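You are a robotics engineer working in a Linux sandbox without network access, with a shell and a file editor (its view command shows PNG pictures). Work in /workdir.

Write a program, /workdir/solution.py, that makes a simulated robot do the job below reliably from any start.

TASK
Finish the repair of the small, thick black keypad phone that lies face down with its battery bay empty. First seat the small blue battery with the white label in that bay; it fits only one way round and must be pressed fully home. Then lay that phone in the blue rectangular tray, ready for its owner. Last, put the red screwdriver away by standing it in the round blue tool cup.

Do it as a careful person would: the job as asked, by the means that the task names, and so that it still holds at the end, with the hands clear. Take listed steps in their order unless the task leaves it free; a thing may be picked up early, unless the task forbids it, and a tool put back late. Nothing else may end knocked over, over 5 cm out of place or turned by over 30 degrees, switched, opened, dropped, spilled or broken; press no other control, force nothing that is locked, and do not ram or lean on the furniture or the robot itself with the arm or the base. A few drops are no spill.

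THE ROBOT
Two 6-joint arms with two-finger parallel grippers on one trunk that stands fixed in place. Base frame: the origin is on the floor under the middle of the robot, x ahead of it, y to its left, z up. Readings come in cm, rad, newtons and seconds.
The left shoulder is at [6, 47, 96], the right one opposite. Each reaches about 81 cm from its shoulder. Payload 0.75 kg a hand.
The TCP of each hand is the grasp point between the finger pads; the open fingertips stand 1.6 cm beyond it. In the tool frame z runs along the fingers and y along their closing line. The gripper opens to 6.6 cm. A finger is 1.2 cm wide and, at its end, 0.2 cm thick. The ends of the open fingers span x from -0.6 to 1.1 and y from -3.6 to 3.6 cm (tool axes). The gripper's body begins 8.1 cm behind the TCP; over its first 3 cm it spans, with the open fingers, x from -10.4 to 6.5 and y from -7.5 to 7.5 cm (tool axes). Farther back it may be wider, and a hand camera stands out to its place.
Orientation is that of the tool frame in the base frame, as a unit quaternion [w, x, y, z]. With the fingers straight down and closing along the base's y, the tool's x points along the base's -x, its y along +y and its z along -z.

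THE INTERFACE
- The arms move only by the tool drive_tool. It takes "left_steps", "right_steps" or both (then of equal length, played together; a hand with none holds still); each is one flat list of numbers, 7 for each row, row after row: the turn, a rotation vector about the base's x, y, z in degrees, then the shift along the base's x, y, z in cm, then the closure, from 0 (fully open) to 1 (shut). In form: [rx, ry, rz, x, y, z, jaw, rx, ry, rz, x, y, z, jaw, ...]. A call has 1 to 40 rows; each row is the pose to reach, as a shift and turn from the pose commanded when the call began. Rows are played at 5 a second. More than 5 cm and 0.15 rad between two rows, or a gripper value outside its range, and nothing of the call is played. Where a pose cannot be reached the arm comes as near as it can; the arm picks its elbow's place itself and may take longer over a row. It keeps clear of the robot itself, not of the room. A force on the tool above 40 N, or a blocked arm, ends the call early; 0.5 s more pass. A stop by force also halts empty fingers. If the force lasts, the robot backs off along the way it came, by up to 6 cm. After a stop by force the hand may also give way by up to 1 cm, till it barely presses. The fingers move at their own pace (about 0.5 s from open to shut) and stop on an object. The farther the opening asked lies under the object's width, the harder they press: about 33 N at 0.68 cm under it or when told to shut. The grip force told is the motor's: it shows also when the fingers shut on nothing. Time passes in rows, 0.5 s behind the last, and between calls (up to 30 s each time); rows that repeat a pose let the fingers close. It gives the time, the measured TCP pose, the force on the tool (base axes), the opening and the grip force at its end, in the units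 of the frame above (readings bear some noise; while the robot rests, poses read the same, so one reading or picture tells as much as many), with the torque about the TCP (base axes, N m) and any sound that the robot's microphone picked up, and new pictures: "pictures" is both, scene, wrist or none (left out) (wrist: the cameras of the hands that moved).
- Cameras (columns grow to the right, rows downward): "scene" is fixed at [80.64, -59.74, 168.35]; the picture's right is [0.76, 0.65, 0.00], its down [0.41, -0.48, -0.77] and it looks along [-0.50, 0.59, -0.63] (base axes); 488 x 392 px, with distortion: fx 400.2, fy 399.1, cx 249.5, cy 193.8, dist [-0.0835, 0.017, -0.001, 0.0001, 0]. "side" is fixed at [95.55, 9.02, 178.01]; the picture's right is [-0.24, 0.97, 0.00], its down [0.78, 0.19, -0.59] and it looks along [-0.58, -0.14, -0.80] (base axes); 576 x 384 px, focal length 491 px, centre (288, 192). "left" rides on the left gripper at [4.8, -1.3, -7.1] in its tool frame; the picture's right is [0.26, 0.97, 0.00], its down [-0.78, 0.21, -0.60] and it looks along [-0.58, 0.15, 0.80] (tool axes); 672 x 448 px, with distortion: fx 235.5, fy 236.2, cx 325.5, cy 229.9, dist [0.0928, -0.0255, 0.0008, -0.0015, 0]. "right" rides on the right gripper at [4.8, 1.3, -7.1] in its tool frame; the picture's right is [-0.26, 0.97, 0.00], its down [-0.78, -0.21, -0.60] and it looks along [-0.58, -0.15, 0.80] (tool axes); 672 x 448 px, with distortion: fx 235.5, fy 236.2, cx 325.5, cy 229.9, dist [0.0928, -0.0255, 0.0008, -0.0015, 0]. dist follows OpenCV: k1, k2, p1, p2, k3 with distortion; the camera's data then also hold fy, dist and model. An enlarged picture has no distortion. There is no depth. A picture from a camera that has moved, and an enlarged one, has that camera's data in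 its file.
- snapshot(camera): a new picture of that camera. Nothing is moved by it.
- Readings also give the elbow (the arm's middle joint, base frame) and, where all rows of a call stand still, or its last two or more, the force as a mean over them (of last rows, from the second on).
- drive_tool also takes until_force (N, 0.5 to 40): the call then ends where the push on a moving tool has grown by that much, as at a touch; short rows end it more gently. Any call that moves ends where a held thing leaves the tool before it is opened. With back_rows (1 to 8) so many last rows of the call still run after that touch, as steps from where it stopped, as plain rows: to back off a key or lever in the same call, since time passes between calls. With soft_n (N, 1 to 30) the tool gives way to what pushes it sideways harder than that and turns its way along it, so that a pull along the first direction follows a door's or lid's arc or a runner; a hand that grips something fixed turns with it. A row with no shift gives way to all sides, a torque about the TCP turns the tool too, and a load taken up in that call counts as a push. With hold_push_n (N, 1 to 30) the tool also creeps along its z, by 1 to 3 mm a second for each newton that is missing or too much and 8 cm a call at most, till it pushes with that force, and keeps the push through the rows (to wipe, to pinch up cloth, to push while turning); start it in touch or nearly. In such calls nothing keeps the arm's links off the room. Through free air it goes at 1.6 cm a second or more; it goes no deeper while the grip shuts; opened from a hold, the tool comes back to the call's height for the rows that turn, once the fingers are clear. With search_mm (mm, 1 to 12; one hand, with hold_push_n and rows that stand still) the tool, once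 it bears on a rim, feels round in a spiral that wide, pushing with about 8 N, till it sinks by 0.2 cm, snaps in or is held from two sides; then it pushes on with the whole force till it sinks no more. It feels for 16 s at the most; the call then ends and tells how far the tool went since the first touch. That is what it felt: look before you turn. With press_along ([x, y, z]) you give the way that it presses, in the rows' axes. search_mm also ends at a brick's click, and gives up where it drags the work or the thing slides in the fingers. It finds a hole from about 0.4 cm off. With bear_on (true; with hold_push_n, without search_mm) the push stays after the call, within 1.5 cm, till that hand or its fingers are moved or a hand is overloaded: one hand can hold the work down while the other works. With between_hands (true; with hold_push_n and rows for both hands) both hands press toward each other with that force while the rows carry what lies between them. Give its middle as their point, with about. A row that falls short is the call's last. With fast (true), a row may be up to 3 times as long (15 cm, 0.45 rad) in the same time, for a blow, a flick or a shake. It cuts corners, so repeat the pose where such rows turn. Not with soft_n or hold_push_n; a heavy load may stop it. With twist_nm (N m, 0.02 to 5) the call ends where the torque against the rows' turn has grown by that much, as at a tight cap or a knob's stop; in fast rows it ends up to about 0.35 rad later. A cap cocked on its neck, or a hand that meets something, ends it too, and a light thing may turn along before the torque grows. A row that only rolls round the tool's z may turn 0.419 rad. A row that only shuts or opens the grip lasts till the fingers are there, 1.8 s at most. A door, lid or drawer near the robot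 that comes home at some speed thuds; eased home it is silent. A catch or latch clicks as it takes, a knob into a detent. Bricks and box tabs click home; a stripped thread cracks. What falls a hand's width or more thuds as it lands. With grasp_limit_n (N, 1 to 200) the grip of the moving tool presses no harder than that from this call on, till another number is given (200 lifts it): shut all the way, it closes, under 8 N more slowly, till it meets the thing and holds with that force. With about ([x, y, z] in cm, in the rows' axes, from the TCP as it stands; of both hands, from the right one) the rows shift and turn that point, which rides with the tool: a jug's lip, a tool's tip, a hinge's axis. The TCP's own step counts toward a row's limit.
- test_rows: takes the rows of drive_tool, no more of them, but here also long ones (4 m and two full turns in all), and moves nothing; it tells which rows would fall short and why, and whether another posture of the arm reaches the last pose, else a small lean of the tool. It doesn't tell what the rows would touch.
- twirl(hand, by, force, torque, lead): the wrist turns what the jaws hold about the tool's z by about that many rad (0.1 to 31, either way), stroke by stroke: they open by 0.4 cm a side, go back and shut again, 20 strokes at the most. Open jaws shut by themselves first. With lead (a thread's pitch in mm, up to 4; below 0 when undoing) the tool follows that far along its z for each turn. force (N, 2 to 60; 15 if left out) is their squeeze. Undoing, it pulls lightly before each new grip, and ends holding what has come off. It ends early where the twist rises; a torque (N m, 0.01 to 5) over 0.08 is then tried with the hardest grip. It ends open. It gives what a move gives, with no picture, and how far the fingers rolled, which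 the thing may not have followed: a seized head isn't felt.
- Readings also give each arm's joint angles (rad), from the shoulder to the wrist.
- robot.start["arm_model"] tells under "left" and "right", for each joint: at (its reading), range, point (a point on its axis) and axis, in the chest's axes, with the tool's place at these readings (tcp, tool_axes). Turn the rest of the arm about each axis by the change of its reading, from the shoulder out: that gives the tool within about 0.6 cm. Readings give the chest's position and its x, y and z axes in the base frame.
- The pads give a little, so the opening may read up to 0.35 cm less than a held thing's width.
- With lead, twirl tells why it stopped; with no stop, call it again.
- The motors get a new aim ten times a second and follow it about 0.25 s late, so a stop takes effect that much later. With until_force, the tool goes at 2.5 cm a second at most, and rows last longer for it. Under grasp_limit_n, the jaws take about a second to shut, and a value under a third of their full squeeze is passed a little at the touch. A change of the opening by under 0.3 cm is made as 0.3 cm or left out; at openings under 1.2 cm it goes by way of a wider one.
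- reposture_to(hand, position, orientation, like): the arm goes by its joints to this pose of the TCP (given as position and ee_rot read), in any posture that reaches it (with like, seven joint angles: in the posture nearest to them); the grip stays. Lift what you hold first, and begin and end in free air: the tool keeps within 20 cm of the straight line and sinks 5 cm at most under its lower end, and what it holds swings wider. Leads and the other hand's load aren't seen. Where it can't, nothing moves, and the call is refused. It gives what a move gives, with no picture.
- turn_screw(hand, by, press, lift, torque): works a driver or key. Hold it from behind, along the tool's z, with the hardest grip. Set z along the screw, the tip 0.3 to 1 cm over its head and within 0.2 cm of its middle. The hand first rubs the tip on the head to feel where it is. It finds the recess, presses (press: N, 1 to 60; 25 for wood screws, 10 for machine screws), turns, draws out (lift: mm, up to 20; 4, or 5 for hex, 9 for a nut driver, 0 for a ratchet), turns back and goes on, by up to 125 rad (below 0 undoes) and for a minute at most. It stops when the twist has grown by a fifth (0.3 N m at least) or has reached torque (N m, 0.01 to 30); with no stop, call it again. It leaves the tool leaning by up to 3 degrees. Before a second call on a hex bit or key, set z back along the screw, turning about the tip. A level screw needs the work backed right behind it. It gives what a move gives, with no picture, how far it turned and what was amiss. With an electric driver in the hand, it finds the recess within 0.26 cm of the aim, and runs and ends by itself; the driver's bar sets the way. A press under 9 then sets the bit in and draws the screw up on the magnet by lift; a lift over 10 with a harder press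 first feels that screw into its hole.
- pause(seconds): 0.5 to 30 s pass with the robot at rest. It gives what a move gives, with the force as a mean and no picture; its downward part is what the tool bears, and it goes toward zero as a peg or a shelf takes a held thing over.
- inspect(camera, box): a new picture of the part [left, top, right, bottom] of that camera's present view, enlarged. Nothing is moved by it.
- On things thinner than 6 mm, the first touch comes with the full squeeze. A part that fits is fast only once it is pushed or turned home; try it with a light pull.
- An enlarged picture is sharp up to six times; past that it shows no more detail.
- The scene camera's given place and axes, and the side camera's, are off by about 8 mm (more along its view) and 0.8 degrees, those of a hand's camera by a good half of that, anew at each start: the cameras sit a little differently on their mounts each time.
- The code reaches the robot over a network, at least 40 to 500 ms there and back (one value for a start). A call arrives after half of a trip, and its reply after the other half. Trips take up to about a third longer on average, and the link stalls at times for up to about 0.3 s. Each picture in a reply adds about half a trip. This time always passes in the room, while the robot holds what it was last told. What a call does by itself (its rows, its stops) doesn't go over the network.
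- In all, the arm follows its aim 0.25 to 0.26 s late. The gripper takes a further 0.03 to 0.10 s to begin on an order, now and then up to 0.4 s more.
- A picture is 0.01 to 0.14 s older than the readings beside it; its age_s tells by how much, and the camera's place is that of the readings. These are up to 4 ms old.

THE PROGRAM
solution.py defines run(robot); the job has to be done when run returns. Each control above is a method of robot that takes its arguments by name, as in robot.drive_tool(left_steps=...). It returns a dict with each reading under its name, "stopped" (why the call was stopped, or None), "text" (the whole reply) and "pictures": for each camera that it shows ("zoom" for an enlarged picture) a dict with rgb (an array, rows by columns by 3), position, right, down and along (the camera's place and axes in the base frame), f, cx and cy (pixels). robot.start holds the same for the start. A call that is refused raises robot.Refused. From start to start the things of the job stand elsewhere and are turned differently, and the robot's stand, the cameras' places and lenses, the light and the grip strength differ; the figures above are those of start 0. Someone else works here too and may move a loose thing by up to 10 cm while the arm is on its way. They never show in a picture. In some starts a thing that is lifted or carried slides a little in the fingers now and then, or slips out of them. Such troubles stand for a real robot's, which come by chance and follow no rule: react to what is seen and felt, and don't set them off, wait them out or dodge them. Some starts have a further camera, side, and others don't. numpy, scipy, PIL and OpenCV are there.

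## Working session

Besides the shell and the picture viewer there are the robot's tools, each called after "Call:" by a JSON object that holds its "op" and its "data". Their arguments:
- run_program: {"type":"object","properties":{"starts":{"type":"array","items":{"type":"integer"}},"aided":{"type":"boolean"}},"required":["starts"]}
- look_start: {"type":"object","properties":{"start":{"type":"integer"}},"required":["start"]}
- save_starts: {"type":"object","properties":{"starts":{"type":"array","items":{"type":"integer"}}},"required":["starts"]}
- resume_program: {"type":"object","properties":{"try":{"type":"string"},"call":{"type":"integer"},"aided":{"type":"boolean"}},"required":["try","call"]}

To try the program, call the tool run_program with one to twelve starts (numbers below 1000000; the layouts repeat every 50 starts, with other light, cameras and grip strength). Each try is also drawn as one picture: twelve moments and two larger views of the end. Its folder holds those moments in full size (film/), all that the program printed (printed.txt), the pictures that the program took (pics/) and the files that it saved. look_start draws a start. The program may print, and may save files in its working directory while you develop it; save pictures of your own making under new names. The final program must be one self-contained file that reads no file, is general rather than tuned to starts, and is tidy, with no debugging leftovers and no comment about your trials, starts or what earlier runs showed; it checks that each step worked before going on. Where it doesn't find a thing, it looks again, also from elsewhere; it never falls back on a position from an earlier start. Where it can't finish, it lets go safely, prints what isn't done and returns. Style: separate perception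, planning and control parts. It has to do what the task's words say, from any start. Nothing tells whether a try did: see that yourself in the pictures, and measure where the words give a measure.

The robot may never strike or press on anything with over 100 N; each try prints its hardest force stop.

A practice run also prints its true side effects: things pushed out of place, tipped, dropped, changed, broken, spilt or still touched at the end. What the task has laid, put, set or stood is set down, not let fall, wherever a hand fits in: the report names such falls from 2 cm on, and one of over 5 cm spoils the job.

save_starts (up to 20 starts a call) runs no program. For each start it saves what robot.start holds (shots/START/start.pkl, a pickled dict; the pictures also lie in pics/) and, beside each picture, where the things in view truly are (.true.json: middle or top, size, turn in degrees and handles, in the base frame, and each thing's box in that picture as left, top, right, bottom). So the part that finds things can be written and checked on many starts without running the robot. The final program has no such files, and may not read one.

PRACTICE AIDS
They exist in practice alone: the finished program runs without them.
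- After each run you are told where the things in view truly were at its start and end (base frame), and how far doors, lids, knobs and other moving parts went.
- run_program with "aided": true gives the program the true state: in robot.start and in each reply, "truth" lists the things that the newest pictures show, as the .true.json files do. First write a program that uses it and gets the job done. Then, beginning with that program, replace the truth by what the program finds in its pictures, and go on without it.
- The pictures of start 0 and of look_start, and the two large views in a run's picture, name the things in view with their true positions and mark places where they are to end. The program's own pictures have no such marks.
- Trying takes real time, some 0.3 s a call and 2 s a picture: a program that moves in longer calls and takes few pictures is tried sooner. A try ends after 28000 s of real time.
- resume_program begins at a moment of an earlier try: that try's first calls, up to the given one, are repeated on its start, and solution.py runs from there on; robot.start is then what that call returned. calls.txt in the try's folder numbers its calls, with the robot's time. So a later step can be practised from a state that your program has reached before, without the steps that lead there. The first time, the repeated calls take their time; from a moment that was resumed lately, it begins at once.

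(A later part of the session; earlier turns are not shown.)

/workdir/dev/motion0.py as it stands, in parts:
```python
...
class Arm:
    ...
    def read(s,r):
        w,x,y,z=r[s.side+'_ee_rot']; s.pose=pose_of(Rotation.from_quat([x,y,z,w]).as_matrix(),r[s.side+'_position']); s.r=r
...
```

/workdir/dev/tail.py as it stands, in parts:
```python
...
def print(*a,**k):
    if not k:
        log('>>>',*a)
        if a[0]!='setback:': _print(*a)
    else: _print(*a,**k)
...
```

```bash
cd /workdir && sed -n 815,832p solution.py && sed -n 2202,2235p solution.py && python3 -c "import ast;ast.parse(open('solution.py').read());print('parses')" && grep -n -i "open(\|pickle\|truth\|imwrite\|\.save(\|np.load\|debug\|trial" solution.py; cmp solution.py runs/065_start1094/solution.py && cmp solution.py runs/064_start1072/solution.py && echo "same file as in both batches"; grep -n "^import\|^from" solution.py
```

```text
def in_bay(offset):
    """Whether a battery at this pose against its seat lies within the bay, ready to be pressed."""
    return np.linalg.norm(offset[:2, 3]) < 0.25 and abs(turned(offset, np.eye(4))) < 0.07 and offset[2, 3] < 0.33


def is_home(offset, before, snap_heard):
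    """Whether a pressed battery is fully home, from its poses against its seat now and before the press."""
    if snap_heard:
        return tilt_of(offset) < 0.06 and (offset[2, 3] < 0.11 or before[2, 3] - offset[2, 3] > 0.07)
    return tilt_of(offset) < 0.03 and offset[2, 3] < 0.035


def in_tray(phone, things):
    """Whether the phone lies flat on the tray's floor."""
    pose = inverse(things[TRAY]) @ things[phone]
    return abs(pose[0, 3]) < 3.0 and abs(pose[1, 3]) < 1.6 and pose[2, 3] < 1.0 and tilt_of(pose) < 0.1


    def press_home(self):
        """Press the battery's middle with the fingertips, harder each time, until it is seen to be home."""
        worker = self.worker
        top = self.things[PHONE] @ PHONE.seat @ shift(z=BATTERY.top + 0.1)
        arm, tool = worker.reach(top, without(self.things, PHONE, BATTERY))
        hold = inverse(self.things[PHONE]) @ tool

        def measure():
            arm.set_opening(FULL_OPENING)
            worker.examine(arm, BATTERY, inverse(self.things[BATTERY]) @ self.things[PHONE] @ hold, 0.6, 2.0)
            if not in_bay(against_seat(self.things)):
                raise Setback("the battery lies askew")
            return against_seat(self.things)

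        before = measure()
        self.lookout.touch(PHONE)
        for force in (8, 16, 24, 30):
            arm.set_opening(1.0)
            arm.settle(shift(z=0.4) @ self.things[PHONE] @ hold, 0.2)
            arm.press(force)
            arm.rise(2.0)
            if is_home(measure(), before, any(arm.snap_heard for arm in worker.arms)):
                return
        raise Setback("the battery does not go home")

    def lay_phone(self):
        worker = self.worker
        worker.find_astray()
        phone = LOADED_KEYPAD if LOADED_KEYPAD in self.things or worker.holder(LOADED_KEYPAD) else LOADED_PHONE
        if not worker.holder(phone) and hangs_in_tray(phone, self.things):
            worker.drag(phone)
        if worker.holder(phone) or not in_tray(phone, self.things):
            self.lower_into_tray(worker.take(phone))
        worker.visit(phone)
parses
same file as in both batches
7:import itertools
8:from dataclasses import dataclass
10:import cv2
11:import numpy as np
12:from scipy import fft, ndimage
13:from scipy.spatial import ConvexHull
14:from scipy.spatial.transform import Rotation
```

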